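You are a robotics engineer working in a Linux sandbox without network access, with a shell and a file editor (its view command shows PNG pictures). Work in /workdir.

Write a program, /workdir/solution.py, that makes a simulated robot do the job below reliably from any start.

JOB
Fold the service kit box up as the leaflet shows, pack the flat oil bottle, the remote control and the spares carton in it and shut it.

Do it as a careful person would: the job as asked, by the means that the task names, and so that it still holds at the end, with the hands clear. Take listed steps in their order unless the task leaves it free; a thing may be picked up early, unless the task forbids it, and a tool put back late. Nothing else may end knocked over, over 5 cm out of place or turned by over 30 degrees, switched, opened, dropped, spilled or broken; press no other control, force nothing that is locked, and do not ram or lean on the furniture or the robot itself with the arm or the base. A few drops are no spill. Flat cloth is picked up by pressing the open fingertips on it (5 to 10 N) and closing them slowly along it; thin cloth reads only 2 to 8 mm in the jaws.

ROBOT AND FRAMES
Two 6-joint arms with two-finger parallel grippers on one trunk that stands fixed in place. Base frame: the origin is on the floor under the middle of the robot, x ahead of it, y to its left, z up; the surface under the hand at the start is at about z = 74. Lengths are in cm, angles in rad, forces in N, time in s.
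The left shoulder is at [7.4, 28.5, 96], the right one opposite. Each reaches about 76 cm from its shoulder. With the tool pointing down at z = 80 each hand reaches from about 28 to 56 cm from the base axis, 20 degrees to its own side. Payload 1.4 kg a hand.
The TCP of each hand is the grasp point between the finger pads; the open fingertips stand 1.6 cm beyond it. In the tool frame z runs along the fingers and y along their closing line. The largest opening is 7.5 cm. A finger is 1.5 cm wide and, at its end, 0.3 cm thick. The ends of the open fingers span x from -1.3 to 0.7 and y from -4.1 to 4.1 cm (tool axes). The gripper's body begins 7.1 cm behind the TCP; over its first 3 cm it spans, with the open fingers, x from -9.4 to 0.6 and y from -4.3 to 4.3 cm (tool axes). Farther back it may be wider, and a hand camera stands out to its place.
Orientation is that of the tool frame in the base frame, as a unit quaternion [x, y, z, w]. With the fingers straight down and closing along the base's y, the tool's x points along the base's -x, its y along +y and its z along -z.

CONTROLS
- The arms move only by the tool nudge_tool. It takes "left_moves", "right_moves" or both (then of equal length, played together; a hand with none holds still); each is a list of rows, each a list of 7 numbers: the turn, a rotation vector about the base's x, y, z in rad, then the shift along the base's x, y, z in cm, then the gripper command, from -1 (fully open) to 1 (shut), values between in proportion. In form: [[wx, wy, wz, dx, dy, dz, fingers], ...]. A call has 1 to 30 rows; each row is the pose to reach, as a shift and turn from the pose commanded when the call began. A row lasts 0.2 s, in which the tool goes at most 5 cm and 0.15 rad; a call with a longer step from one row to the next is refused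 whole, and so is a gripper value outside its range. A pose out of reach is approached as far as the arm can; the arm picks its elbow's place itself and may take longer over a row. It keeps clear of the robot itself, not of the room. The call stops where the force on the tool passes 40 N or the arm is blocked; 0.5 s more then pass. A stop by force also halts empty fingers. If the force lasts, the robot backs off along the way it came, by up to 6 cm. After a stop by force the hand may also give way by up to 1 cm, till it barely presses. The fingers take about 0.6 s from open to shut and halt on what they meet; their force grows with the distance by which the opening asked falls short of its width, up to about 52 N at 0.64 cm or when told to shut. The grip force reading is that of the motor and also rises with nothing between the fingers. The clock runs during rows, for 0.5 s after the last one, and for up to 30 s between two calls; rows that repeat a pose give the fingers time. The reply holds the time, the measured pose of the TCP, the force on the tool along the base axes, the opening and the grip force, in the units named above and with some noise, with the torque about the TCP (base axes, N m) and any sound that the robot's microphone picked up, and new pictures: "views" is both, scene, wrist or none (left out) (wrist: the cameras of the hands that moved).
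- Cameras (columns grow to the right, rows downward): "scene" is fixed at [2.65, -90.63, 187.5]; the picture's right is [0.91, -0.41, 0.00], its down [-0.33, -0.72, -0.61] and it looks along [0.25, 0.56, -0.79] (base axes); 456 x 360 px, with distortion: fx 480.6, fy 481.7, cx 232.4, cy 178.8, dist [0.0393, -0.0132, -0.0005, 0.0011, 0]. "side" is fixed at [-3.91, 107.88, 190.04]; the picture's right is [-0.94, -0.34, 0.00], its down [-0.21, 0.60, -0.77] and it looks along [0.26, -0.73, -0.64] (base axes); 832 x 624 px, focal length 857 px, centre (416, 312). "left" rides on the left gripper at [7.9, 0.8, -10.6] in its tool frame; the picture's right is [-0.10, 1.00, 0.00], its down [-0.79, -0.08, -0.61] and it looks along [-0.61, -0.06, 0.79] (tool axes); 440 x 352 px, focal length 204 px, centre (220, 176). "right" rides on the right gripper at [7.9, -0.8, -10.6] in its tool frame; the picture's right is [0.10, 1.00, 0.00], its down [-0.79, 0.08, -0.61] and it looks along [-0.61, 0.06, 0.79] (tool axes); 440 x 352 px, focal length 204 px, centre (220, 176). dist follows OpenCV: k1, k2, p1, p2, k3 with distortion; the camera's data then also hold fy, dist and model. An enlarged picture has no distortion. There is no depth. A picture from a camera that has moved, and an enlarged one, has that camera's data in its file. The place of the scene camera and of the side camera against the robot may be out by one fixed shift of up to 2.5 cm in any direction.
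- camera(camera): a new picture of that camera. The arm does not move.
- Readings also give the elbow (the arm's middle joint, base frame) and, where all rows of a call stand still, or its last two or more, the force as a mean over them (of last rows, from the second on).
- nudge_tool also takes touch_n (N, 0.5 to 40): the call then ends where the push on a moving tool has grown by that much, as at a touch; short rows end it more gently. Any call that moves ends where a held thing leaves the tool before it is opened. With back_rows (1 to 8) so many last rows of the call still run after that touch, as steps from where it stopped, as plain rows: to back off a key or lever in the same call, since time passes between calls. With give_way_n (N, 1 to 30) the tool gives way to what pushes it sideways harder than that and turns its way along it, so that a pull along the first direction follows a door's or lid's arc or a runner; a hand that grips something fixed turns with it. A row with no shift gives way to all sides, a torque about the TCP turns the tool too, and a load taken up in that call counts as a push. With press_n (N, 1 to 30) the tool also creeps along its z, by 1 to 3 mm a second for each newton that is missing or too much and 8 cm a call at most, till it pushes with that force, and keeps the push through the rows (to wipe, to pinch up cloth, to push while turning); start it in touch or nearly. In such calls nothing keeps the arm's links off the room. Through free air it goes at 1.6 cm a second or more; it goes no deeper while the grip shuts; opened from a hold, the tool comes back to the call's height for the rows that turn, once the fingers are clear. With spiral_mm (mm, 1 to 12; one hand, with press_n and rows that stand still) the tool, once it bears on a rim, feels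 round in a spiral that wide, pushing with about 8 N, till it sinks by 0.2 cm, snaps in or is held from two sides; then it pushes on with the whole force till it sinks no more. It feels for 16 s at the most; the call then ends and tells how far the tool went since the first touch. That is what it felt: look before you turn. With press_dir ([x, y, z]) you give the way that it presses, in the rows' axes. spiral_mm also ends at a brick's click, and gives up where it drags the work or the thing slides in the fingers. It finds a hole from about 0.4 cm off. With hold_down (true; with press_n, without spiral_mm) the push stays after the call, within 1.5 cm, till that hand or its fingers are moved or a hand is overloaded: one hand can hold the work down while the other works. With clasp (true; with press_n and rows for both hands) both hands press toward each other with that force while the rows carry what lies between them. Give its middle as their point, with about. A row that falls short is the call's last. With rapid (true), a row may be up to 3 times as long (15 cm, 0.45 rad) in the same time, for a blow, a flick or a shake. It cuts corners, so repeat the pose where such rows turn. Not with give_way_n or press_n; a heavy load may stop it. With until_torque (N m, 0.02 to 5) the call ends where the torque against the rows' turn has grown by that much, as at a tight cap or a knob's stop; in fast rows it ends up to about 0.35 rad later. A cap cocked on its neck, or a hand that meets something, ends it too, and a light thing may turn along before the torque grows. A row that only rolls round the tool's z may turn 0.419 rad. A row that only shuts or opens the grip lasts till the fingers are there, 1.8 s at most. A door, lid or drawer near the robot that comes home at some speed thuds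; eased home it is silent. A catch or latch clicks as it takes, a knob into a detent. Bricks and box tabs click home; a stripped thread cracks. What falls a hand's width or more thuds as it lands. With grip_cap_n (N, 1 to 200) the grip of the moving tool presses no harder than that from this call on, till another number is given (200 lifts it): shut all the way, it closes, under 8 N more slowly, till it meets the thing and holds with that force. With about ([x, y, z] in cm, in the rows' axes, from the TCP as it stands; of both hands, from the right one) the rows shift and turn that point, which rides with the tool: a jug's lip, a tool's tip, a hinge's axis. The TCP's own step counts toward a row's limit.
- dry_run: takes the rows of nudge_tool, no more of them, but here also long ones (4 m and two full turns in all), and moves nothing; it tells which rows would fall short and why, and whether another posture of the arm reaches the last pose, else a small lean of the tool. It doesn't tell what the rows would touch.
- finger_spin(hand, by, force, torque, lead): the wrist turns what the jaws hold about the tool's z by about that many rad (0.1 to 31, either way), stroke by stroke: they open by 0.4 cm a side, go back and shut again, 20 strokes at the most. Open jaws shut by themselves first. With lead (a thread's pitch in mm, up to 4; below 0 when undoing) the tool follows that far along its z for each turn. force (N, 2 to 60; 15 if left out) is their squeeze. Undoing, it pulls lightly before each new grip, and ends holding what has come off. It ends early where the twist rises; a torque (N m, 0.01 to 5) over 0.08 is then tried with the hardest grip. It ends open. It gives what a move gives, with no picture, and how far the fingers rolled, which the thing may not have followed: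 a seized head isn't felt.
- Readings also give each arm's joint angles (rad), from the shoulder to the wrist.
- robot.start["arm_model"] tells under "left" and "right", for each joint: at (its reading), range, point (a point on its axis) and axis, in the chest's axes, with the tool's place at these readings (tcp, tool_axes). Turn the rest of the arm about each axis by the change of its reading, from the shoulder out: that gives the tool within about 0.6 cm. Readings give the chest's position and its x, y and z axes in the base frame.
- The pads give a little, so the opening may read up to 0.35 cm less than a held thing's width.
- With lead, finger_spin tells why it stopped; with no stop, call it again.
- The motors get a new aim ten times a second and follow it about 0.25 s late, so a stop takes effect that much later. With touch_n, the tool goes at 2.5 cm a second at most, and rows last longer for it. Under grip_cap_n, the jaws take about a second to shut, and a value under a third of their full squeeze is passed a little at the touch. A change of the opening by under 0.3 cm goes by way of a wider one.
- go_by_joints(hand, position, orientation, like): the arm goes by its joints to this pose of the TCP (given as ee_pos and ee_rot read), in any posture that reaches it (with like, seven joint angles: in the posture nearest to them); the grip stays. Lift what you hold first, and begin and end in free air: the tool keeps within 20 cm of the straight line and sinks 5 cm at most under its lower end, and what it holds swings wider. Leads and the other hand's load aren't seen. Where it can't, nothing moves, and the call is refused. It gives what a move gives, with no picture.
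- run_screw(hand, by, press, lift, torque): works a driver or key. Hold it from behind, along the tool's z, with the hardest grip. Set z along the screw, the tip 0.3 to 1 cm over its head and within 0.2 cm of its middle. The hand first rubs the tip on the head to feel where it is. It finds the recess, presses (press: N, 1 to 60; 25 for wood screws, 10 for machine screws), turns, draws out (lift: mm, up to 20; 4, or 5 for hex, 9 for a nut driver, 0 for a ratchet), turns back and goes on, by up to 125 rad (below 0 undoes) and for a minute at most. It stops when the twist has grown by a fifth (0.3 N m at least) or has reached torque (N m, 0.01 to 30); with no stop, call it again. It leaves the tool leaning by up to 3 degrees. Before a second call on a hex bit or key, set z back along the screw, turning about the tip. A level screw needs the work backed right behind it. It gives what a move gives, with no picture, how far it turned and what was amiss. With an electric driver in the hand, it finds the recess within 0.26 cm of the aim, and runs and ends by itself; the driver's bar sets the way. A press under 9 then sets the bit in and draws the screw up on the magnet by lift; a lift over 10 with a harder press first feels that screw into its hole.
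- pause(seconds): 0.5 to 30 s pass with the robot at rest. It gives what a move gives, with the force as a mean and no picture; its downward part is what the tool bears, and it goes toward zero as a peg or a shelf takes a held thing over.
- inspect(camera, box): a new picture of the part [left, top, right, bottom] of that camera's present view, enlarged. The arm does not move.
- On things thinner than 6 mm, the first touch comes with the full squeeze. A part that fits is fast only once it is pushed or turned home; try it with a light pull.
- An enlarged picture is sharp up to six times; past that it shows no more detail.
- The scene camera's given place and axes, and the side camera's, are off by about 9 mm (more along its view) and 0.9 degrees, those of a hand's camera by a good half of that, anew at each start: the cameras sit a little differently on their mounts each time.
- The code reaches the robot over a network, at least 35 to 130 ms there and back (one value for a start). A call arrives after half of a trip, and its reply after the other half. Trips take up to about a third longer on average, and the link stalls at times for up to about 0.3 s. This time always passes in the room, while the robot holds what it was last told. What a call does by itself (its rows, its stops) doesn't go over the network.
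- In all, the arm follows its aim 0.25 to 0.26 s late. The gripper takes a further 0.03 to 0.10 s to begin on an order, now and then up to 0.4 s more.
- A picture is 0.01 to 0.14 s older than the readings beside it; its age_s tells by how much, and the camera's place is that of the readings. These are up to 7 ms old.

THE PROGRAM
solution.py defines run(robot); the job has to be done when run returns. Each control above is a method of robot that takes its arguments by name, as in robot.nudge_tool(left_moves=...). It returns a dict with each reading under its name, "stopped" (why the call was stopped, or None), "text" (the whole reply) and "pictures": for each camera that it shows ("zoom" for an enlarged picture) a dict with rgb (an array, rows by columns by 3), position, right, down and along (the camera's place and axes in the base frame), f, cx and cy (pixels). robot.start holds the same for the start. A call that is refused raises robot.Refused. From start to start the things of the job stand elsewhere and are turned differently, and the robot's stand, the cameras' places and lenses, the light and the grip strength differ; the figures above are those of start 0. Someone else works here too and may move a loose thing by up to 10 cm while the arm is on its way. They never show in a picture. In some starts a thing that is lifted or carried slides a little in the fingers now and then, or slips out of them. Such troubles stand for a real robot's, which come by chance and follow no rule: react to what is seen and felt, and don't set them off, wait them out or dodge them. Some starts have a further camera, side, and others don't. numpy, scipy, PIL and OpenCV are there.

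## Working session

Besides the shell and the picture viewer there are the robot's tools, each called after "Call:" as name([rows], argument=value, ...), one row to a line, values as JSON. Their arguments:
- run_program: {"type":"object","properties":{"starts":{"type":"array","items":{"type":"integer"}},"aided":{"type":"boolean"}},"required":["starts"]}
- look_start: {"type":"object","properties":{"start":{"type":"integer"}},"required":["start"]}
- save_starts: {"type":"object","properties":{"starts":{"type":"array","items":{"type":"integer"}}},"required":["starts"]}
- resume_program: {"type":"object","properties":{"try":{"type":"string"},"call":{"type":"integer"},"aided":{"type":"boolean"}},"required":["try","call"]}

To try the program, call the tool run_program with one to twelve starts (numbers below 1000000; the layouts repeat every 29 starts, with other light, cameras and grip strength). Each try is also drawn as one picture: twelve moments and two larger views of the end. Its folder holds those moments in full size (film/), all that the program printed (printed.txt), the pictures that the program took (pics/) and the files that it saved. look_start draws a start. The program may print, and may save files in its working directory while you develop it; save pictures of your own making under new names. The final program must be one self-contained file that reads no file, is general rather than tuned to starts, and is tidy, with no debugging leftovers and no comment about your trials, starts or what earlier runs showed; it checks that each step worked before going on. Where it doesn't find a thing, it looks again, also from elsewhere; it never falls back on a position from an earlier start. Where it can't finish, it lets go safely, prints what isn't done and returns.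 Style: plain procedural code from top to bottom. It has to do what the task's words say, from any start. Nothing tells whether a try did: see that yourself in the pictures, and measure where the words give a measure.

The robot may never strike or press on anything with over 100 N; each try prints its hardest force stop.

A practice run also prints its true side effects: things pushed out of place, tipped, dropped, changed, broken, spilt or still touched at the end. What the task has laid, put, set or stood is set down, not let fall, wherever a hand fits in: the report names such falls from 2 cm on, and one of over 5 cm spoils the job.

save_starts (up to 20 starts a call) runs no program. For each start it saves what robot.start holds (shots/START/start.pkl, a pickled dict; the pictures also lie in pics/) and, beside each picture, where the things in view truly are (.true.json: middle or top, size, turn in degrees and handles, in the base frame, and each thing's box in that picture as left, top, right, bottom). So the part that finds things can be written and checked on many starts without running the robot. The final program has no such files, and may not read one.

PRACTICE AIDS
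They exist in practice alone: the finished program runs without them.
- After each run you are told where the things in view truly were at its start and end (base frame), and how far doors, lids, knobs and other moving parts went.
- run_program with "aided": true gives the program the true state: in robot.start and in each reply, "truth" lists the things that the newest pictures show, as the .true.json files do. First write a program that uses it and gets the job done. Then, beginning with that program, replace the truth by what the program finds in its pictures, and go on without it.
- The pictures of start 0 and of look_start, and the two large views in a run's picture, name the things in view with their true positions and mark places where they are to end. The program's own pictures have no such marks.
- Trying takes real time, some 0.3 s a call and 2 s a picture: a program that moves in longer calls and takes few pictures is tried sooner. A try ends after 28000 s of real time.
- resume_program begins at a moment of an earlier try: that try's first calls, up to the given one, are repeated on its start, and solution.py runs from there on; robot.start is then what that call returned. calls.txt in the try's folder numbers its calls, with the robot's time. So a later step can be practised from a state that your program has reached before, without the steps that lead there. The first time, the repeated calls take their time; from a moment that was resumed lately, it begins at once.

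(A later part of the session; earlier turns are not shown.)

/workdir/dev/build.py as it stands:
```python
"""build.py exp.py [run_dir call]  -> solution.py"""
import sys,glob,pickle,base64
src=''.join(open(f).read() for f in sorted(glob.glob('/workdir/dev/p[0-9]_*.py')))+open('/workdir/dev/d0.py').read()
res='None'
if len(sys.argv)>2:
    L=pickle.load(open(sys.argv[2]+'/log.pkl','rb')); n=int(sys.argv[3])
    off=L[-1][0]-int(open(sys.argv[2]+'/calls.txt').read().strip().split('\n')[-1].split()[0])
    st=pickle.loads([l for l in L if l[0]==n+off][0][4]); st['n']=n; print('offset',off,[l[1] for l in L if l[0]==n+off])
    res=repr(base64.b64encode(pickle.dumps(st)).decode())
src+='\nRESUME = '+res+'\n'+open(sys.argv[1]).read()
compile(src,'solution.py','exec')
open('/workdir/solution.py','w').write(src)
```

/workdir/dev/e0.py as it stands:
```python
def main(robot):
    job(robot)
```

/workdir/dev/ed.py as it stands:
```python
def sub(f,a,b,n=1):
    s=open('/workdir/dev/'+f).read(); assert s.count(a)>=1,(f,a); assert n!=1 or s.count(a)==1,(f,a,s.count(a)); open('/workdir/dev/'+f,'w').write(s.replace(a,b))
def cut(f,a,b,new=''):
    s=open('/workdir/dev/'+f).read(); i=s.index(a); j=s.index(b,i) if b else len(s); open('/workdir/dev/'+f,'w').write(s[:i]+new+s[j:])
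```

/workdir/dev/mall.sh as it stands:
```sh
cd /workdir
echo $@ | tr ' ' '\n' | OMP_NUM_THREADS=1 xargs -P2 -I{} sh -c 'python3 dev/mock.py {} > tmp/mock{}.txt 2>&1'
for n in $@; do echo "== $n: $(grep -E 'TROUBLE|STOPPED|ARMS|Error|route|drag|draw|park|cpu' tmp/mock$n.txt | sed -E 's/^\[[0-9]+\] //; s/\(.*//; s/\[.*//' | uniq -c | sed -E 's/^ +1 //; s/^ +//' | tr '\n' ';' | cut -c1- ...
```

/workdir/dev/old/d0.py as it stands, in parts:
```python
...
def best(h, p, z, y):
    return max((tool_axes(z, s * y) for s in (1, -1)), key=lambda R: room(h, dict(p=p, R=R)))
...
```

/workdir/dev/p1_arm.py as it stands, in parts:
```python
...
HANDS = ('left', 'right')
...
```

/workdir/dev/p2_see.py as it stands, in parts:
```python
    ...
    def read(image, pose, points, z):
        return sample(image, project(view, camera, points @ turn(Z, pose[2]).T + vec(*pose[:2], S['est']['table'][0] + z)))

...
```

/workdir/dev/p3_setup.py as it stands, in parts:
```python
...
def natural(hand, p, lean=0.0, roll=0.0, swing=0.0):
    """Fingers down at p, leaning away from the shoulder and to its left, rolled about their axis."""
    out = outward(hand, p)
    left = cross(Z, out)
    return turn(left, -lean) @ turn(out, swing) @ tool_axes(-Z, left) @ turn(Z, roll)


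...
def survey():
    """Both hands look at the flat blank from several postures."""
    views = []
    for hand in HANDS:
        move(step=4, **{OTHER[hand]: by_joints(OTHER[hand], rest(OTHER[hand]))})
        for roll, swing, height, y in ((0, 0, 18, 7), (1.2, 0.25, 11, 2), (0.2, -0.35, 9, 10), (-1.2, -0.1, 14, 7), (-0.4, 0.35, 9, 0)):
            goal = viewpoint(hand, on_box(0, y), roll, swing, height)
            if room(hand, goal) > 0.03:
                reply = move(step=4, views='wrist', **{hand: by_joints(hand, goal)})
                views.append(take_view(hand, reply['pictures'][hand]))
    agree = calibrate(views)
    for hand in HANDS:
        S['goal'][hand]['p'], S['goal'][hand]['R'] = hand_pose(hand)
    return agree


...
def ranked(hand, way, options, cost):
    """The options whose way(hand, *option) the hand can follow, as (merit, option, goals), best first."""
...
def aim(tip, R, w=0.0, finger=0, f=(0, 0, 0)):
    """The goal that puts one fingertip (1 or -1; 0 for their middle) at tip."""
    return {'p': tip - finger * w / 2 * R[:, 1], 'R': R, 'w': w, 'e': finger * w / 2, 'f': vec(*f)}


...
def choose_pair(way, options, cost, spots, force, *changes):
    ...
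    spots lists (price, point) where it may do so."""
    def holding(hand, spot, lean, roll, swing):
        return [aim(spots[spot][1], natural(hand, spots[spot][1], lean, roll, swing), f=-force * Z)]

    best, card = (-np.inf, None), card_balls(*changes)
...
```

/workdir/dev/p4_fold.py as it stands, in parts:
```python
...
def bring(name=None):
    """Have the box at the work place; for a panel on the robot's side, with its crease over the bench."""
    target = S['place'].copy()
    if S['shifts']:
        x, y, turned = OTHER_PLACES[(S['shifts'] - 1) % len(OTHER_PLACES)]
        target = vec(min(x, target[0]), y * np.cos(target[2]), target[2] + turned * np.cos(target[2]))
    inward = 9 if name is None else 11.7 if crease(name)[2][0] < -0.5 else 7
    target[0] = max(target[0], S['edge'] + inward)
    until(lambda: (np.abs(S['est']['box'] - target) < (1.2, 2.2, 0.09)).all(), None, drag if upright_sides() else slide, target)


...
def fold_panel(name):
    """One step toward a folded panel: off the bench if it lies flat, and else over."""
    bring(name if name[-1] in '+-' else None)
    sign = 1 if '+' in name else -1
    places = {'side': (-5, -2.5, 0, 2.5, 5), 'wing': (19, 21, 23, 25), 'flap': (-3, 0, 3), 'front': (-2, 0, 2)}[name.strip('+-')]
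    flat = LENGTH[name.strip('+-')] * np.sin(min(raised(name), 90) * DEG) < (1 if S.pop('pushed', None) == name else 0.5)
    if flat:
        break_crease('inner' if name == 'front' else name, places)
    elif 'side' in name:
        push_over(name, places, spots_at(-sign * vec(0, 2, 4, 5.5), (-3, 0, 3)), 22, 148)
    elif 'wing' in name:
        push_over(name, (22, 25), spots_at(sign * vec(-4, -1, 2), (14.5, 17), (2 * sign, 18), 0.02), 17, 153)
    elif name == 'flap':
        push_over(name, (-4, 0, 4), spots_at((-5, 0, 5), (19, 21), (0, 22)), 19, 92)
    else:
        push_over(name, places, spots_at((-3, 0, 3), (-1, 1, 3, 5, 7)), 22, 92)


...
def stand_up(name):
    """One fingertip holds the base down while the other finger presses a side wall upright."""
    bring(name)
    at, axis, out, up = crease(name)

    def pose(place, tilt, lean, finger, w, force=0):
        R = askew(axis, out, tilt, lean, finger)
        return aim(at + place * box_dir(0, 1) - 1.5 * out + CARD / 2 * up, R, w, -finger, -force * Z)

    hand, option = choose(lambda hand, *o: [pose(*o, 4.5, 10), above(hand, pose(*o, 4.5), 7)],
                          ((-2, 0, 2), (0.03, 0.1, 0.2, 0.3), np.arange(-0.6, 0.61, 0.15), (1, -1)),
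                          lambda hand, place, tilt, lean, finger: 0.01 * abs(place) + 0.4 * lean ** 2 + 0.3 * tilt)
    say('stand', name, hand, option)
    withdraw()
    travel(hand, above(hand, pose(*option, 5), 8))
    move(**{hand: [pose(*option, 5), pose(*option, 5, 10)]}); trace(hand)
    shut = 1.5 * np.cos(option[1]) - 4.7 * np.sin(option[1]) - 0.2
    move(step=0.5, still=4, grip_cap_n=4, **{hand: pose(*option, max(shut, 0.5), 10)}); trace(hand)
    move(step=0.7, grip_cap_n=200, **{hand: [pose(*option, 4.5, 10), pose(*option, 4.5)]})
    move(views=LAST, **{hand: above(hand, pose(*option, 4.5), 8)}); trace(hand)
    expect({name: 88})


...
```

```bash
cd /workdir; python3 - <<'E'
exec(open('/workdir/dev/ed.py').read())
sub('p4_fold.py',"bring(name if name[-1] in '+-' else None)","bring(name)")
sub('p4_fold.py',"< -0.5 else 7\n","< -0.5 else 7.5\n")
E
python3 dev/build.py dev/e0.py; sh dev/mall.sh 4 21;  cut -c1-70 tmp/mock4.txt | grep -E "^\[" | tr '\n' ';'
```

```text
== 4: park oil bottle ;3 drag right ;2 TROUBLE the two hands cannot reach the work together;drag right ;TROUBLE the two hands cannot reach the work together;drag right ;TROUBLE the two hands cannot reach the work together;drag left ;2 TROUBLE the two hands cannot reach the work together;drag right ;TROUBLE the two hands cannot reach t
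== 21: park spares carton ;3 drag right ;2 TROUBLE the two hands cannot reach the work together;drag right ;TROUBLE the two hands cannot reach the work together;drag right ;TROUBLE the two hands cannot reach the work together;drag left ;2 TROUBLE the two hands cannot reach the work together;drag right ;TROUBLE the two hands cannot reac
[4] blank True [46.8   1.   -0.06] [46.8   1.   -0.06];[4] layout 4 gauge [0. 0. 0.] [74.] agree [1.];[5] place [42. -9. -0.] edge 34.0 far 76.0;[5] park oil bottle [ 42.   -36.     1.57];[5] carry oil bottle right (1, 1, -0.0, 0);[17] slide left (0, 21, 0, -0.25);[17] slide right (0, -2, 0.2, 0.25);[28] break side- right (0, -0.0, 1) 20 21;[42] push side- left (5, -0.2, 0.3, -1) hold (4.0, -3.0, -0.05, 0.25);[66] drag right ('side-', 0, 0, 0.0, 1);[75] break side+ right (-5, 0.05, -1) 15 21;[89] push side+ right (-5, -0.13, 0.3, 1) hold (-5.5, 3.0, -0.16, -0.2;[115] ear ear+ right (0.25, 0.9, 0.5) hold (0.0, 6.0, 0.04, -0.03);[135] ear ear- right (0.25, 1.5, 0.25) hold (0.0, 6.0, 0.04, -0.03);[156] ear rear+ left (0.45, 0.3, -0.5) hold (-4.0, -2.0, 0.04, 0.03);[176] ear rear- left (0.45, -1.8, -0.25) hold (4.0, -2.0, 0.05, 0.02);[197] break inner right (-2, 0.05, -1) 20 21;[211] push front right (0, -0.2, 0.0, -1) hold (0.0, 7.0, 0.04, -0.03);[229] roll right (1.5, -0.15, -1) hold (0.0, 7.0, -0.29, -0.39);[271] break wing+ left (25, -0.0, 1) 15 21;[285] push wing+ left (25, -0.13, -0.3, -1) hold (-4.0, 17.0, 0.16, 0.;[310] drag right ('side-', 0, 0, 0.0, 1);[319] break wing- left (25, -0.0, -1) 20 30;[333] push wing- left (25, -0.2, 0.3, 1) hold (-2.0, 17.0, -0.01, 0.34;[358] drag right ('side-', 0, 0, 0.0, 1);[367] break flap left (0, -0.0, 1) 20 30;[381] TROUBLE the two hands cannot reach the work together;[387] TROUBLE the two hands cannot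 reach the work together;[393] drag right ('side-', 0, 0, 0.0, 1);[402] TROUBLE the two hands cannot reach the work together;[408] drag right ('side-', 0, 0, 0.0, 1);[417] TROUBLE the two hands cannot reach the work together;[423] drag left ('side-', 0, 0, 0.0, -1);[432] TROUBLE the two hands cannot reach the work together;[438] TROUBLE the two hands cannot reach the work together;[444] drag right ('side-', 0, 0, 0.0, 1);[453] TROUBLE the two hands cannot reach the work together;[459] STOPPED fold panel flap did not work;[463] END 1081.9;
```

```bash
cd /workdir; python3 - <<'E'
exec(open('/workdir/dev/ed.py').read())
sub('p3_setup.py',"""    def holding(hand, spot, lean, roll, swing):
        return [aim(spots[spot][1], natural(hand, spots[spot][1], lean, roll, swing), f=-force * Z)]
""","""    def holding(hand, spot, lean, roll, swing):
        return [aim(spots[spot][1], natural(hand, spots[spot][1], lean, roll, swing), f=-share * force * Z)]
""")
sub('p3_setup.py',"""    for hand in HANDS:
        works = ranked(hand, way, options, cost)[:40]
        holds = works and""","""    ways = {hand: ranked(hand, way, options, cost)[:40] for hand in HANDS}
    for share, hand in itertools.product((1, 0.82), HANDS):
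        works = ways[hand] if share == 1 or best[1] is None else []
        holds = works and""")
E
python3 dev/build.py dev/e0.py; sh dev/mall.sh 4 21
```

```text
== 4: park oil bottle ;3 drag right ;draw remote control right ;cpu 51.4 sim 1239 calls 478;
== 21: park spares carton ;3 drag right ;draw remote control right ;cpu 49.6 sim 1246 calls 482;
```

Call:
run_program(starts=[0,4,5,7,9,11,13,19,21,22,24,26], aided=true)

```text
start 0: the program ran to its end; ended at 1476 s after 597 calls; force stops 1, the hardest at 40 N; side effects: none; picture: runs/063_start0/film.png
truly, at the start (base frame, cm): service kit box middle [48.9, -0.1, 74.1], turned -176.0 degrees; flat oil bottle middle [38.3, -40.5, 75.0], turned 87.0 degrees; service kit box inside top [48.9, -0.2, 74.3], turned -176.0 degrees; remote control middle [55.2, -41.3, 74.8], turned 37.0 degrees; spares carton middle [33.4, 19.7, 75.0], turned 76.0 degrees; service kit box right side middle [36.4, -0.9, 74.1], turned to 0.0 degrees (shut 90.0, open 0.0); service kit box right front ear middle [35.7, 9.9, 74.1], turned to -0.0 degrees (shut 90.0, open 0.0); service kit box right back ear middle [37.1, -11.4, 74.1], turned to 0.0 degrees (shut 90.0, open 0.0); service kit box front wall middle [48.2, 10.5, 74.1], turned to -0.0 degrees (shut 90.0, open 0.0); service kit box wall top middle [48.1, 13.2, 74.1], turned to -0.0 degrees (shut 90.0, open 0.0); service kit box inner wall middle [47.9, 15.9, 74.1], turned to 0.0 degrees (shut 90.0, open 0.0); service kit box back wall middle [49.6, -10.6, 74.1], turned to -0.0 degrees (shut 90.0, open 0.0); service kit box right lid wing middle [38.7, -21.7, 74.1], turned to 0.0 degrees (shut 90.0, open 0.0); service kit box lid middle [50.2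, -20.6, 74.1], turned to 0.0 degrees (shut 90.0, open 0.0); iron flywheel middle [45.5, -89.5, 75.2], turned -65.0 degrees; service kit box left side middle [61.5, 0.7, 74.1], turned to 0.0 degrees (shut 90.0, open 0.0)
truly, at the end (base frame, cm): service kit box middle [36.7, 8.8, 74.1], turned -177.0 degrees; service kit box inside top [36.7, 8.6, 74.3], turned -177.0 degrees; remote control middle [31.0, 7.6, 75.1], turned -177.0 degrees; spares carton middle [36.6, 6.1, 75.3], turned 4.0 degrees; red lead middle [31.0, 41.7, 74.3]; red plug middle [33.4, 52.3, 74.6], turned 0.0 degrees; red plug middle [28.6, 52.3, 74.6], turned 0.0 degrees; service kit box wall top middle [36.3, 16.6, 79.0], turned to 80.0 degrees (shut 90.0, open 0.0); brown lead middle [40.0, 51.2, 74.3]; service kit box front wall middle [36.3, 17.0, 76.6], turned to 89.5 degrees (shut 90.0, open 0.0); service kit box right front ear middle [29.1, 16.3, 76.6], turned to 89.6 degrees (shut 90.0, open 0.0); service kit box inner wall middle [36.3, 16.3, 76.7], turned to 99.0 degrees (shut 90.0, open 0.0); service kit box lid flap middle [36.3, 15.8, 76.8], turned to 86.6 degrees (shut 90.0, open 0.0); service kit box left front ear middle [43.6, 17.0, 76.6], turned to 89.6 degrees (shut 90.0, open 0.0); brown plug middle [37.6, 61.8, 74.6], turned 0.0 degrees; service kit box lid middle [36.7, 8.1, 78.9], turned to 93.1 degrees (shut 90.0, open 0.0)
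truly, parts that move: service kit box right side turns from 90 (shut) to 0 (open) degrees: 0 at the start, 0 to 145.9 on the way, 89.6 at the end; service kit box right front ear turns from 90 (shut) to 0 (open) degrees: -0 at the start, -27.3 to 154 on the way, 89.6 at the end; service kit box right back ear turns from 90 (shut) to 0 (open) degrees: 0 at the start, -27.3 to 155.8 on the way, 89.4 at the end; service kit box front wall turns from 90 (shut) to 0 (open) degrees: -0 at the start, -0.2 to 90.6 on the way, 89.5 at the end; service kit box wall top turns from 90 (shut) to 0 (open) degrees: -0 at the start, -0 to 97.6 on the way, 80 at the end; service kit box inner wall turns from 90 (shut) to 0 (open) degrees: 0 at the start, -0.1 to 112.1 on the way, 99 at the end; service kit box back wall turns from 90 (shut) to 0 (open) degrees: -0 at the start, -1.2 to 90.5 on the way, 87.4 at the end; service kit box right lid wing turns from 90 (shut) to 0 (open) degrees: 0 at the start, 0 to 157.8 on the way, 93.6 at the end
The box is folded, packed and shut.

start 4: the program ran to its end; ended at 1487 s after 583 calls; force stops 0; side effects: kit oil on the floor; picture: runs/063_start4/film.png
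truly, at the start (base frame, cm): service kit box middle [46.8, 1.0, 74.1], turned -4.0 degrees; flat oil bottle middle [44.3, -25.2, 75.0], turned 159.0 degrees; service kit box inside top [46.8, 1.2, 74.3], turned -4.0 degrees; remote control middle [76.1, -19.7, 74.8], turned -80.0 degrees; spares carton middle [48.8, 39.9, 75.0], turned -19.0 degrees; service kit box left back ear middle [35.0, 12.3, 74.1], turned to 0.0 degrees (shut 90.0, open 0.0); service kit box left side middle [34.3, 1.8, 74.1], turned to 0.0 degrees (shut 90.0, open 0.0); service kit box left lid wing middle [36.6, 22.7, 74.1], turned to 0.0 degrees (shut 90.0, open 0.0); service kit box left front ear middle [33.6, -8.9, 74.1], turned to -0.0 degrees (shut 90.0, open 0.0); service kit box back wall middle [47.5, 11.6, 74.1], turned to -0.0 degrees (shut 90.0, open 0.0); service kit box lid middle [48.1, 21.6, 74.1], turned to 0.0 degrees (shut 90.0, open 0.0); service kit box front wall middle [46.2, -9.5, 74.1], turned to -0.0 degrees (shut 90.0, open 0.0); iron flywheel middle [55.5, -74.5, 75.2], turned -65.0 degrees; service kit box wall top middle [46.0, -12.2, 74.1], turned to -0.0 degrees (shut 90.0, open 0.0); service kit box inner wall middle [45.9, -14.9, 74.1], turned to -0.0 degrees (shut 90.0, open 0.0); service kit box lid flap middle [48.7, 31.2, 74.1], turned to 0.0 degrees (shut 90.0, open 0.0)
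truly, at the end (base frame, cm): service kit box middle [26.1, -10.5, 8.5], turned -178.0 degrees; flat oil bottle middle [25.8, -3.0, 1.9], turned 98.0 degrees; service kit box inside top [26.0, -10.3, 8.4], turned -178.0 degrees; remote control middle [76.1, -19.7, 74.8], turned -80.0 degrees; spares carton middle [48.8, 39.9, 75.0], turned -19.0 degrees; red lead middle [41.0, 56.7, 74.3]
truly, parts that move: service kit box left back ear turns from 90 (shut) to 0 (open) degrees: 0 at the start, -30.3 to 155.3 on the way, 91.1 at the end; service kit box left side turns from 90 (shut) to 0 (open) degrees: 0 at the start, 0 to 147.3 on the way, 89.7 at the end; service kit box left lid wing turns from 90 (shut) to 0 (open) degrees: 0 at the start, 0 to 160.6 on the way, 96.1 at the end; service kit box left front ear turns from 90 (shut) to 0 (open) degrees: -0 at the start, -30.3 to 148 on the way, 89.6 at the end; service kit box back wall turns from 90 (shut) to 0 (open) degrees: -0 at the start, -1.2 to 51.9 on the way, 21.9 at the end; service kit box lid turns from 90 (shut) to 0 (open) degrees: 0 at the start, -1.8 to 11.9 on the way, -1.4 at the end; service kit box front wall turns from 90 (shut) to 0 (open) degrees: -0 at the start, -0.1 to 90.6 on the way, 89.5 at the end; service kit box wall top turns from 90 (shut) to 0 (open) degrees: -0 at the start, -0 to 98.3 on the way, 79.3 at the end
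Trying again, because the box is not to be made out.
Stopped because the box is not to be made out. Not done: packing it, shutting it.

start 5: the program ran to its end; ended at 717 s after 262 calls; force stops 0; side effects: none; picture: runs/063_start5/film.png
truly, at the start (base frame, cm): service kit box middle [44.8, -10.8, 74.1], turned -5.0 degrees; flat oil bottle middle [35.2, -37.0, 75.0], turned 23.0 degrees; service kit box inside top [44.8, -10.6, 74.3], turned -5.0 degrees; remote control middle [65.1, -43.8, 74.8], turned -157.0 degrees; spares carton middle [34.3, 33.0, 75.0], turned 34.0 degrees; service kit box left front ear middle [31.3, -20.3, 74.1], turned to -0.0 degrees (shut 90.0, open 0.0); service kit box left back ear middle [33.3, 0.9, 74.1], turned to 0.0 degrees (shut 90.0, open 0.0); service kit box left lid wing middle [35.3, 11.1, 74.1], turned to 0.0 degrees (shut 90.0, open 0.0); service kit box inner wall middle [43.3, -26.7, 74.1], turned to -0.0 degrees (shut 90.0, open 0.0); service kit box wall top middle [43.5, -24.1, 74.1], turned to -0.0 degrees (shut 90.0, open 0.0); service kit box front wall middle [43.8, -21.3, 74.1], turned to -0.0 degrees (shut 90.0, open 0.0); service kit box left side middle [32.3, -9.6, 74.1], turned to 0.0 degrees (shut 90.0, open 0.0); service kit box back wall middle [45.8, -0.3, 74.1], turned to -0.0 degrees (shut 90.0, open 0.0); service kit box lid middle [46.7, 9.7, 74.1], turned to 0.0 degrees (shut 90.0, open 0.0); service kit box lid flap middle [47.6, 19.3, 74.1], turned to 0.0 degrees (shut 90.0, open 0.0); service kit box right front ear middle [56.3, -22.7, 74.1], turned to -0.0 degrees (shut 90.0, open 0.0)
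truly, at the end (base frame, cm): service kit box middle [40.0, -8.8, 74.1], turned -1.0 degrees; flat oil bottle middle [35.2, -37.0, 75.0], turned 23.0 degrees; service kit box inside top [40.0, -8.6, 74.3], turned -1.0 degrees; remote control middle [65.1, -43.8, 74.8], turned -157.0 degrees; spares carton middle [34.3, 33.0, 75.0], turned 34.0 degrees; service kit box inner wall middle [39.8, -24.8, 74.2], turned to -0.0 degrees (shut 90.0, open 0.0); service kit box wall top middle [39.9, -22.1, 74.2], turned to -0.0 degrees (shut 90.0, open 0.0); service kit box lid flap middle [40.3, 21.4, 74.2], turned to 0.1 degrees (shut 90.0, open 0.0); service kit box right front ear middle [47.2, -16.9, 76.7], turned to 86.4 degrees (shut 90.0, open 0.0); service kit box left front ear middle [32.4, -16.6, 76.8], turned to 88.0 degrees (shut 90.0, open 0.0); service kit box front wall middle [39.9, -19.4, 74.2], turned to 0.0 degrees (shut 90.0, open 0.0); service kit box lid middle [40.2, 11.8, 74.2], turned to -0.0 degrees (shut 90.0, open 0.0); service kit box left lid wing middle [28.7, 12.3, 74.2], turned to 0.1 degrees (shut 90.0, open 0.0); service kit box right lid wing middle [51.7, 12.0, 74.2], turned to 0.1 degrees (shut 90.0, open 0.0); service kit box right side middle [50.2, -8.9, 76.6], turned to 87.7 degrees (shut 90.0, open 0.0); service kit box left side middle [29.6, -8.7, 76.6], turned to 84.1 degrees (shut 90.0, open 0.0)
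truly, parts that move: service kit box left front ear turns from 90 (shut) to 0 (open) degrees: -0 at the start, -12.8 to 149.7 on the way, 88 at the end; service kit box left back ear turns from 90 (shut) to 0 (open) degrees: 0 at the start, -12.7 to 153.3 on the way, 90.5 at the end; service kit box left lid wing turns from 90 (shut) to 0 (open) degrees: 0 at the start, 0 to 0.1 on the way, 0.1 at the end; service kit box inner wall turns from 90 (shut) to 0 (open) degrees: -0 at the start, -0 to -0 on the way, -0 at the end; service kit box wall top turns from 90 (shut) to 0 (open) degrees: -0 at the start, -0 to -0 on the way, -0 at the end; service kit box front wall turns from 90 (shut) to 0 (open) degrees: -0 at the start, -0 to 0.3 on the way, 0 at the end; service kit box left side turns from 90 (shut) to 0 (open) degrees: 0 at the start, 0 to 140.7 on the way, 84.1 at the end; service kit box back wall turns from 90 (shut) to 0 (open) degrees: -0 at the start, -0 to 0.2 on the way, 0 at the end
Stopped because stand up side- did not work. Not done: folding the box, packing it, shutting it.

start 7: the program ran to its end; ended at 1526 s after 619 calls; force stops 0; side effects: none; picture: runs/063_start7/film.png
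truly, at the start (base frame, cm): service kit box middle [41.3, -7.9, 74.1], turned -10.0 degrees; flat oil bottle middle [42.3, -39.9, 75.0], turned 101.0 degrees; service kit box inside top [41.3, -7.7, 74.3], turned -10.0 degrees; remote control middle [30.0, -34.9, 74.8], turned -107.0 degrees; spares carton middle [30.3, 27.5, 75.0], turned -177.0 degrees; service kit box left back ear middle [30.9, 4.7, 74.1], turned to 0.0 degrees (shut 90.0, open 0.0); service kit box inner wall middle [38.4, -23.6, 74.1], turned to -0.0 degrees (shut 90.0, open 0.0); service kit box wall top middle [38.9, -21.0, 74.1], turned to -0.0 degrees (shut 90.0, open 0.0); service kit box front wall middle [39.4, -18.3, 74.1], turned to -0.0 degrees (shut 90.0, open 0.0); service kit box left side middle [28.9, -5.6, 74.1], turned to 0.0 degrees (shut 90.0, open 0.0); service kit box left front ear middle [27.0, -16.2, 74.1], turned to -0.0 degrees (shut 90.0, open 0.0); service kit box left lid wing middle [33.7, 14.8, 74.1], turned to 0.0 degrees (shut 90.0, open 0.0); service kit box back wall middle [43.2, 2.5, 74.1], turned to -0.0 degrees (shut 90.0, open 0.0); service kit box right front ear middle [51.7, -20.7, 74.1], turned to -0.0 degrees (shut 90.0, open 0.0); service kit box lid middle [45.0, 12.4, 74.1], turned to 0.0 degrees (shut 90.0, open 0.0); service kit box right side middle [53.7, -10.1, 74.1], turned to 0.0 degrees (shut 90.0, open 0.0)
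truly, at the end (base frame, cm): service kit box middle [37.6, -9.7, 74.1], turned -6.0 degrees; flat oil bottle middle [31.7, -9.5, 75.3], turned 174.0 degrees; service kit box inside top [37.6, -9.5, 74.3], turned -6.0 degrees; remote control middle [43.4, -10.1, 75.1], turned -6.0 degrees; spares carton middle [37.9, -5.8, 75.3], turned 175.0 degrees; red lead middle [31.0, 46.7, 74.3]; service kit box wall top middle [36.8, -17.5, 79.0], turned to 79.3 degrees (shut 90.0, open 0.0); service kit box front wall middle [36.8, -17.8, 76.6], turned to 89.5 degrees (shut 90.0, open 0.0); service kit box inner wall middle [36.8, -17.1, 76.7], turned to 99.7 degrees (shut 90.0, open 0.0); service kit box left front ear middle [29.6, -16.7, 76.6], turned to 89.6 degrees (shut 90.0, open 0.0); service kit box lid flap middle [36.9, -16.7, 76.9], turned to 86.8 degrees (shut 90.0, open 0.0); service kit box right front ear middle [44.0, -18.2, 76.6], turned to 89.6 degrees (shut 90.0, open 0.0); brown lead middle [40.0, 56.2, 74.3]; red plug middle [33.4, 57.3, 74.6], turned 0.0 degrees; red plug middle [28.6, 57.3, 74.6], turned 0.0 degrees; service kit box lid middle [37.7, -9.0, 78.9], turned to 92.8 degrees (shut 90.0, open 0.0)
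truly, parts that move: service kit box left back ear turns from 90 (shut) to 0 (open) degrees: 0 at the start, -25.7 to 151.2 on the way, 89.5 at the end; service kit box inner wall turns from 90 (shut) to 0 (open) degrees: -0 at the start, -0 to 111.8 on the way, 99.7 at the end; service kit box wall top turns from 90 (shut) to 0 (open) degrees: -0 at the start, -0 to 98.1 on the way, 79.3 at the end; service kit box front wall turns from 90 (shut) to 0 (open) degrees: -0 at the start, -0.2 to 90.6 on the way, 89.5 at the end; service kit box left side turns from 90 (shut) to 0 (open) degrees: 0 at the start, 0 to 145.4 on the way, 89.3 at the end; service kit box left front ear turns from 90 (shut) to 0 (open) degrees: -0 at the start, -25.8 to 149.7 on the way, 89.6 at the end; service kit box left lid wing turns from 90 (shut) to 0 (open) degrees: 0 at the start, 0 to 150.3 on the way, 89.2 at the end; service kit box back wall turns from 90 (shut) to 0 (open) degrees: -0 at the start, -0.3 to 90.5 on the way, 87.4 at the end
Trying again, because the left hand lost its touch.
The box is folded, packed and shut.

start 9: the program ran to its end; ended at 1393 s after 529 calls; force stops 0; side effects: none; picture: runs/063_start9/film.png
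truly, at the start (base frame, cm): service kit box middle [41.1, -7.5, 74.1], turned -7.0 degrees; flat oil bottle middle [39.0, -33.7, 75.0], turned -113.0 degrees; service kit box inside top [41.1, -7.4, 74.3], turned -7.0 degrees; remote control middle [55.6, -32.0, 74.8], turned 30.0 degrees; spares carton middle [44.3, 31.9, 75.0], turned 162.0 degrees; service kit box left back ear middle [29.8, 4.4, 74.1], turned to 0.0 degrees (shut 90.0, open 0.0); service kit box inner wall middle [39.2, -23.4, 74.1], turned to -0.0 degrees (shut 90.0, open 0.0); service kit box wall top middle [39.5, -20.7, 74.1], turned to -0.0 degrees (shut 90.0, open 0.0); service kit box left side middle [28.6, -6.1, 74.1], turned to 0.0 degrees (shut 90.0, open 0.0); service kit box front wall middle [39.8, -18.0, 74.1], turned to -0.0 degrees (shut 90.0, open 0.0); service kit box left lid wing middle [32.0, 14.6, 74.1], turned to 0.0 degrees (shut 90.0, open 0.0); service kit box left front ear middle [27.4, -16.8, 74.1], turned to -0.0 degrees (shut 90.0, open 0.0); service kit box back wall middle [42.3, 3.0, 74.1], turned to -0.0 degrees (shut 90.0, open 0.0); service kit box right front ear middle [52.3, -19.6, 74.1], turned to -0.0 degrees (shut 90.0, open 0.0); service kit box lid middle [43.4, 13.0, 74.1], turned to 0.0 degrees (shut 90.0, open 0.0); service kit box right side middle [53.5, -9.0, 74.1], turned to 0.0 degrees (shut 90.0, open 0.0)
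truly, at the end (base frame, cm): service kit box middle [38.8, -7.1, 74.1], turned -2.0 degrees; flat oil bottle middle [32.7, -7.7, 75.3], turned -1.0 degrees; service kit box inside top [38.8, -6.9, 74.3], turned -2.0 degrees; remote control middle [44.4, -7.3, 75.1], turned 179.0 degrees; spares carton middle [39.0, -3.8, 75.3], turned -1.0 degrees; red lead middle [26.0, 46.7, 74.3]; service kit box wall top middle [38.5, -15.0, 79.0], turned to 79.9 degrees (shut 90.0, open 0.0); service kit box left front ear middle [31.3, -14.7, 76.6], turned to 89.6 degrees (shut 90.0, open 0.0); service kit box front wall middle [38.5, -15.3, 76.6], turned to 89.5 degrees (shut 90.0, open 0.0); service kit box inner wall middle [38.6, -14.6, 76.7], turned to 99.1 degrees (shut 90.0, open 0.0); service kit box lid flap middle [38.6, -14.1, 76.8], turned to 86.4 degrees (shut 90.0, open 0.0); service kit box right front ear middle [45.8, -15.1, 76.6], turned to 89.6 degrees (shut 90.0, open 0.0); service kit box lid middle [38.8, -6.4, 78.9], turned to 93.2 degrees (shut 90.0, open 0.0); service kit box left side middle [28.6, -6.8, 76.6], turned to 89.6 degrees (shut 90.0, open 0.0); service kit box left lid wing middle [29.2, -6.4, 77.0], turned to 92.5 degrees (shut 90.0, open 0.0); service kit box right lid wing middle [48.5, -7.0, 77.0], turned to 90.2 degrees (shut 90.0, open 0.0)
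truly, parts that move: service kit box left back ear turns from 90 (shut) to 0 (open) degrees: 0 at the start, -27.9 to 152.6 on the way, 89.4 at the end; service kit box inner wall turns from 90 (shut) to 0 (open) degrees: -0 at the start, -1.5 to 111.3 on the way, 99.1 at the end; service kit box wall top turns from 90 (shut) to 0 (open) degrees: -0 at the start, -0 to 97.8 on the way, 79.9 at the end; service kit box left side turns from 90 (shut) to 0 (open) degrees: 0 at the start, 0 to 146.7 on the way, 89.6 at the end; service kit box front wall turns from 90 (shut) to 0 (open) degrees: -0 at the start, -0.2 to 90.6 on the way, 89.5 at the end; service kit box left lid wing turns from 90 (shut) to 0 (open) degrees: 0 at the start, 0 to 154.8 on the way, 92.5 at the end; service kit box left front ear turns from 90 (shut) to 0 (open) degrees: -0 at the start, -27.9 to 149.2 on the way, 89.6 at the end; service kit box back wall turns from 90 (shut) to 0 (open) degrees: -0 at the start, -0.2 to 90.5 on the way, 87.4 at the end
The box is folded, packed and shut.

start 11: the program ran to its end; ended at 1472 s after 604 calls; force stops 1, the hardest at 40 N; side effects: none; picture: runs/063_start11/film.png
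truly, at the start (base frame, cm): service kit box middle [33.7, -17.7, 74.1], turned -24.0 degrees; flat oil bottle middle [41.4, -55.2, 75.0], turned 158.0 degrees; service kit box inside top [33.8, -17.6, 74.3], turned -24.0 degrees; remote control middle [54.9, -40.0, 74.8], turned 40.0 degrees; spares carton middle [40.1, 21.8, 75.0], turned -42.0 degrees; service kit box left back ear middle [26.5, -3.0, 74.1], turned to 0.0 degrees (shut 90.0, open 0.0); service kit box left lid wing middle [31.6, 6.1, 74.1], turned to 0.0 degrees (shut 90.0, open 0.0); service kit box left side middle [22.2, -12.7, 74.1], turned to 0.0 degrees (shut 90.0, open 0.0); service kit box back wall middle [38.0, -8.0, 74.1], turned to -0.0 degrees (shut 90.0, open 0.0); service kit box lid middle [42.0, 1.2, 74.1], turned to 0.0 degrees (shut 90.0, open 0.0); service kit box inner wall middle [27.3, -32.4, 74.1], turned to -0.0 degrees (shut 90.0, open 0.0); service kit box wall top middle [28.4, -29.9, 74.1], turned to -0.0 degrees (shut 90.0, open 0.0); service kit box front wall middle [29.5, -27.4, 74.1], turned to -0.0 degrees (shut 90.0, open 0.0); service kit box right front ear middle [40.9, -32.6, 74.1], turned to -0.0 degrees (shut 90.0, open 0.0); service kit box lid flap middle [45.9, 10.0, 74.1], turned to 0.0 degrees (shut 90.0, open 0.0); service kit box left front ear middle [17.9, -22.5, 74.1], turned to -0.0 degrees (shut 90.0, open 0.0)
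truly, at the end (base frame, cm): service kit box middle [35.6, -11.5, 74.1], turned 1.0 degrees; flat oil bottle middle [29.5, -12.2, 75.3], turned -178.0 degrees; service kit box inside top [35.6, -11.4, 74.3], turned 1.0 degrees; remote control middle [41.3, -11.8, 75.1], turned 178.0 degrees; spares carton middle [36.0, -6.8, 75.3], turned -179.0 degrees; red lead middle [26.0, 36.7, 74.3]; brown lead middle [35.0, 46.2, 74.3]; service kit box wall top middle [35.8, -19.4, 79.0], turned to 79.4 degrees (shut 90.0, open 0.0); red plug middle [28.4, 47.3, 74.6], turned 0.0 degrees; service kit box front wall middle [35.8, -19.7, 76.6], turned to 89.5 degrees (shut 90.0, open 0.0); red plug middle [23.6, 47.3, 74.6], turned 0.0 degrees; service kit box inner wall middle [35.8, -19.0, 76.7], turned to 99.6 degrees (shut 90.0, open 0.0); service kit box left front ear middle [28.5, -19.5, 76.6], turned to 89.6 degrees (shut 90.0, open 0.0); service kit box lid flap middle [35.7, -18.5, 76.6], turned to 85.9 degrees (shut 90.0, open 0.0); service kit box right front ear middle [43.0, -19.2, 76.6], turned to 89.6 degrees (shut 90.0, open 0.0); brown plug middle [32.6, 56.8, 74.6], turned 0.0 degrees
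truly, parts that move: service kit box left back ear turns from 90 (shut) to 0 (open) degrees: 0 at the start, -28.7 to 153.2 on the way, 89.4 at the end; service kit box left lid wing turns from 90 (shut) to 0 (open) degrees: 0 at the start, 0 to 155.1 on the way, 91.9 at the end; service kit box left side turns from 90 (shut) to 0 (open) degrees: 0 at the start, 0 to 146.9 on the way, 89.5 at the end; service kit box back wall turns from 90 (shut) to 0 (open) degrees: -0 at the start, -0.4 to 90.5 on the way, 87.5 at the end; service kit box lid turns from 90 (shut) to 0 (open) degrees: 0 at the start, -0.5 to 93.9 on the way, 93.9 at the end; service kit box inner wall turns from 90 (shut) to 0 (open) degrees: -0 at the start, -0 to 112.5 on the way, 99.6 at the end; service kit box wall top turns from 90 (shut) to 0 (open) degrees: -0 at the start, -0 to 98.2 on the way, 79.4 at the end; service kit box front wall turns from 90 (shut) to 0 (open) degrees: -0 at the start, -0.1 to 90.6 on the way, 89.5 at the end
Trying again, because the left hand lost its touch.
Trying again, because the left hand lost its touch.
The box is folded, packed and shut.

start 13: the program ran to its end; ended at 666 s after 245 calls; force stops 0; side effects: none; picture: runs/063_start13/film.png
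truly, at the start (base frame, cm): service kit box middle [41.3, -12.5, 74.1], turned 5.0 degrees; flat oil bottle middle [47.3, -35.9, 75.0], turned -123.0 degrees; service kit box inside top [41.3, -12.3, 74.3], turned 5.0 degrees; remote control middle [70.9, -25.4, 74.8], turned 51.0 degrees; spares carton middle [64.3, 30.0, 75.0], turned -40.0 degrees; service kit box left lid wing middle [28.0, 7.4, 74.1], turned to 0.0 degrees (shut 90.0, open 0.0); service kit box lid middle [39.5, 8.1, 74.1], turned to 0.0 degrees (shut 90.0, open 0.0); service kit box lid flap middle [38.6, 17.7, 74.1], turned to 0.0 degrees (shut 90.0, open 0.0); service kit box left back ear middle [27.9, -3.1, 74.1], turned to 0.0 degrees (shut 90.0, open 0.0); service kit box back wall middle [40.4, -1.9, 74.1], turned to -0.0 degrees (shut 90.0, open 0.0); service kit box left side middle [28.8, -13.6, 74.1], turned to 0.0 degrees (shut 90.0, open 0.0); service kit box right lid wing middle [51.0, 9.4, 74.1], turned to 0.0 degrees (shut 90.0, open 0.0); service kit box left front ear middle [29.8, -24.3, 74.1], turned to -0.0 degrees (shut 90.0, open 0.0); service kit box right back ear middle [52.9, -0.9, 74.1], turned to 0.0 degrees (shut 90.0, open 0.0); service kit box front wall middle [42.3, -23.0, 74.1], turned to -0.0 degrees (shut 90.0, open 0.0); service kit box wall top middle [42.5, -25.7, 74.1], turned to -0.0 degrees (shut 90.0, open 0.0)
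truly, at the end (base frame, cm): service kit box middle [40.7, -8.2, 74.1], turned 1.0 degrees; flat oil bottle middle [47.3, -35.9, 75.0], turned -123.0 degrees; service kit box inside top [40.7, -8.1, 74.3], turned 1.0 degrees; remote control middle [70.9, -25.4, 74.8], turned 51.0 degrees; spares carton middle [64.3, 30.0, 75.0], turned -40.0 degrees; service kit box lid flap middle [40.1, 22.0, 74.2], turned to 0.2 degrees (shut 90.0, open 0.0); service kit box inner wall middle [41.1, -24.2, 74.2], turned to -0.0 degrees (shut 90.0, open 0.0); service kit box wall top middle [41.0, -21.6, 74.2], turned to -0.0 degrees (shut 90.0, open 0.0); service kit box right front ear middle [48.2, -16.2, 76.7], turned to 83.8 degrees (shut 90.0, open 0.0); service kit box left front ear middle [33.3, -16.5, 76.9], turned to 85.0 degrees (shut 90.0, open 0.0); service kit box front wall middle [41.0, -18.8, 74.2], turned to 0.0 degrees (shut 90.0, open 0.0); service kit box lid middle [40.3, 12.4, 74.2], turned to -0.1 degrees (shut 90.0, open 0.0); service kit box left lid wing middle [28.8, 12.4, 74.2], turned to 0.2 degrees (shut 90.0, open 0.0); service kit box right lid wing middle [51.8, 12.9, 74.2], turned to 0.2 degrees (shut 90.0, open 0.0); service kit box right side middle [51.0, -8.0, 76.6], turned to 87.7 degrees (shut 90.0, open 0.0); service kit box left side middle [30.3, -8.5, 76.5], turned to 82.3 degrees (shut 90.0, open 0.0)
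truly, parts that move: service kit box left lid wing turns from 90 (shut) to 0 (open) degrees: 0 at the start, 0 to 0.2 on the way, 0.2 at the end; service kit box lid turns from 90 (shut) to 0 (open) degrees: 0 at the start, -0.1 to 0 on the way, -0.1 at the end; service kit box lid flap turns from 90 (shut) to 0 (open) degrees: 0 at the start, 0 to 0.2 on the way, 0.2 at the end; service kit box left back ear turns from 90 (shut) to 0 (open) degrees: 0 at the start, -6.8 to 153.2 on the way, 90.3 at the end; service kit box back wall turns from 90 (shut) to 0 (open) degrees: -0 at the start, -0 to 0.2 on the way, 0.1 at the end; service kit box left side turns from 90 (shut) to 0 (open) degrees: 0 at the start, 0 to 137.8 on the way, 82.3 at the end; service kit box right lid wing turns from 90 (shut) to 0 (open) degrees: 0 at the start, 0 to 0.2 on the way, 0.2 at the end; service kit box left front ear turns from 90 (shut) to 0 (open) degrees: -0 at the start, -6.8 to 144.5 on the way, 85 at the end
Stopped because stand up side- did not work. Not done: folding the box, packing it, shutting it.

start 19: the program ran to its end; ended at 1579 s after 615 calls; force stops 0; side effects: none; picture: runs/063_start19/film.png
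truly, at the start (base frame, cm): service kit box middle [38.1, 8.0, 74.1], turned 169.0 degrees; flat oil bottle middle [37.4, -36.7, 75.0], turned -6.0 degrees; service kit box inside top [38.0, 7.8, 74.3], turned 169.0 degrees; remote control middle [53.7, -28.5, 74.8], turned -50.0 degrees; spares carton middle [51.4, 33.3, 75.0], turned -1.0 degrees; service kit box right side middle [25.7, 10.4, 74.1], turned to 0.0 degrees (shut 90.0, open 0.0); service kit box lid middle [34.2, -12.3, 74.1], turned to 0.0 degrees (shut 90.0, open 0.0); service kit box lid flap middle [32.4, -21.7, 74.1], turned to 0.0 degrees (shut 90.0, open 0.0); service kit box right lid wing middle [22.8, -10.4, 74.1], turned to 0.0 degrees (shut 90.0, open 0.0); service kit box right front ear middle [27.8, 20.9, 74.1], turned to -0.0 degrees (shut 90.0, open 0.0); service kit box front wall middle [40.1, 18.4, 74.1], turned to -0.0 degrees (shut 90.0, open 0.0); service kit box right back ear middle [23.8, 0.0, 74.1], turned to 0.0 degrees (shut 90.0, open 0.0); service kit box back wall middle [36.1, -2.4, 74.1], turned to -0.0 degrees (shut 90.0, open 0.0); service kit box wall top middle [40.6, 21.1, 74.1], turned to -0.0 degrees (shut 90.0, open 0.0); service kit box inner wall middle [41.1, 23.7, 74.1], turned to 0.0 degrees (shut 90.0, open 0.0); service kit box left lid wing middle [45.5, -14.7, 74.1], turned to 0.0 degrees (shut 90.0, open 0.0)
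truly, at the end (base frame, cm): service kit box middle [37.1, 8.4, 74.1], turned -178.0 degrees; flat oil bottle middle [42.8, 7.0, 75.3], turned -179.0 degrees; service kit box inside top [37.1, 8.2, 74.3], turned -178.0 degrees; remote control middle [31.4, 7.3, 75.1], turned 1.0 degrees; spares carton middle [36.9, 5.8, 75.3], turned -179.0 degrees; red lead middle [31.0, 46.7, 74.3]; service kit box wall top middle [36.8, 16.2, 79.0], turned to 79.8 degrees (shut 90.0, open 0.0); service kit box front wall middle [36.8, 16.5, 76.6], turned to 89.5 degrees (shut 90.0, open 0.0); service kit box right front ear middle [29.6, 16.0, 76.6], turned to 89.6 degrees (shut 90.0, open 0.0); service kit box inner wall middle [36.8, 15.8, 76.7], turned to 99.2 degrees (shut 90.0, open 0.0); service kit box lid flap middle [36.8, 15.4, 76.8], turned to 86.4 degrees (shut 90.0, open 0.0); red plug middle [33.4, 57.3, 74.6], turned 0.0 degrees; brown lead middle [40.0, 56.2, 74.3]; red plug middle [28.6, 57.3, 74.6], turned 0.0 degrees; service kit box left front ear middle [44.1, 16.5, 76.6], turned to 89.6 degrees (shut 90.0, open 0.0); service kit box lid middle [37.1, 7.7, 78.8], turned to 93.3 degrees (shut 90.0, open 0.0)
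truly, parts that move: service kit box right side turns from 90 (shut) to 0 (open) degrees: 0 at the start, 0 to 147.1 on the way, 89.7 at the end; service kit box lid turns from 90 (shut) to 0 (open) degrees: 0 at the start, -0.3 to 93.3 on the way, 93.3 at the end; service kit box lid flap turns from 90 (shut) to 0 (open) degrees: 0 at the start, 0 to 116.4 on the way, 86.4 at the end; service kit box right lid wing turns from 90 (shut) to 0 (open) degrees: 0 at the start, 0 to 158 on the way, 93.1 at the end; service kit box right front ear turns from 90 (shut) to 0 (open) degrees: -0 at the start, -29.3 to 147.6 on the way, 89.6 at the end; service kit box front wall turns from 90 (shut) to 0 (open) degrees: -0 at the start, -0.2 to 90.6 on the way, 89.5 at the end; service kit box right back ear turns from 90 (shut) to 0 (open) degrees: 0 at the start, -29.3 to 155.2 on the way, 89.4 at the end; service kit box back wall turns from 90 (shut) to 0 (open) degrees: -0 at the start, -0.4 to 90.5 on the way, 87.4 at the end
Trying again, because the spares carton is out of reach.
The box is folded, packed and shut.

start 21: the program ran to its end; ended at 451 s after 160 calls; force stops 0; side effects: none; picture: runs/063_start21/film.png
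truly, at the start (base frame, cm): service kit box middle [51.2, -11.6, 74.1], turned 32.0 degrees; flat oil bottle middle [44.4, -39.0, 75.0], turned -172.0 degrees; service kit box inside top [51.1, -11.5, 74.3], turned 32.0 degrees; remote control middle [69.2, -38.4, 74.8], turned -81.0 degrees; spares carton middle [49.0, 27.9, 75.0], turned 100.0 degrees; service kit box left lid wing middle [30.3, 0.0, 74.1], turned to 0.0 degrees (shut 90.0, open 0.0); service kit box lid flap middle [35.1, 14.0, 74.1], turned to 0.0 degrees (shut 90.0, open 0.0); service kit box lid middle [40.2, 5.9, 74.1], turned to -0.0 degrees (shut 90.0, open 0.0); service kit box left back ear middle [35.0, -9.3, 74.1], turned to 0.0 degrees (shut 90.0, open 0.0); service kit box back wall middle [45.6, -2.6, 74.1], turned to -0.0 degrees (shut 90.0, open 0.0); service kit box right lid wing middle [49.9, 12.3, 74.1], turned to 0.0 degrees (shut 90.0, open 0.0); service kit box left side middle [40.5, -18.3, 74.1], turned to 0.0 degrees (shut 90.0, open 0.0); service kit box right back ear middle [56.2, 4.0, 74.1], turned to 0.0 degrees (shut 90.0, open 0.0); service kit box right side middle [61.8, -4.9, 74.1], turned to 0.0 degrees (shut 90.0, open 0.0); service kit box left front ear middle [46.2, -27.4, 74.1], turned to -0.0 degrees (shut 90.0, open 0.0); red lead middle [41.0, 41.7, 74.3]
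truly, at the end (base frame, cm): service kit box middle [46.3, -10.6, 74.1], turned 6.0 degrees; flat oil bottle middle [44.4, -39.0, 75.0], turned -172.0 degrees; service kit box inside top [46.3, -10.4, 74.3], turned 6.0 degrees; remote control middle [69.2, -38.4, 74.8], turned -81.0 degrees; spares carton middle [49.0, 27.9, 75.0], turned 100.0 degrees; service kit box lid flap middle [43.2, 19.5, 74.2], turned to 0.4 degrees (shut 90.0, open 0.0); service kit box inner wall middle [47.9, -26.5, 74.2], turned to -0.0 degrees (shut 90.0, open 0.0); service kit box wall top middle [47.7, -23.8, 74.2], turned to -0.0 degrees (shut 90.0, open 0.0); service kit box front wall middle [47.4, -21.1, 74.2], turned to 0.4 degrees (shut 90.0, open 0.0); service kit box lid middle [44.2, 9.9, 74.2], turned to -0.0 degrees (shut 90.0, open 0.0); service kit box left front ear middle [35.0, -22.5, 74.8], turned to 0.0 degrees (shut 90.0, open 0.0); service kit box right front ear middle [59.9, -20.0, 74.2], turned to -0.0 degrees (shut 90.0, open 0.0); service kit box right lid wing middle [55.6, 11.4, 74.2], turned to 0.4 degrees (shut 90.0, open 0.0); service kit box left lid wing middle [32.7, 9.1, 74.2], turned to 0.1 degrees (shut 90.0, open 0.0); red lead middle [41.0, 41.7, 74.3]; service kit box left side middle [33.9, -11.9, 74.8], turned to 16.5 degrees (shut 90.0, open 0.0)
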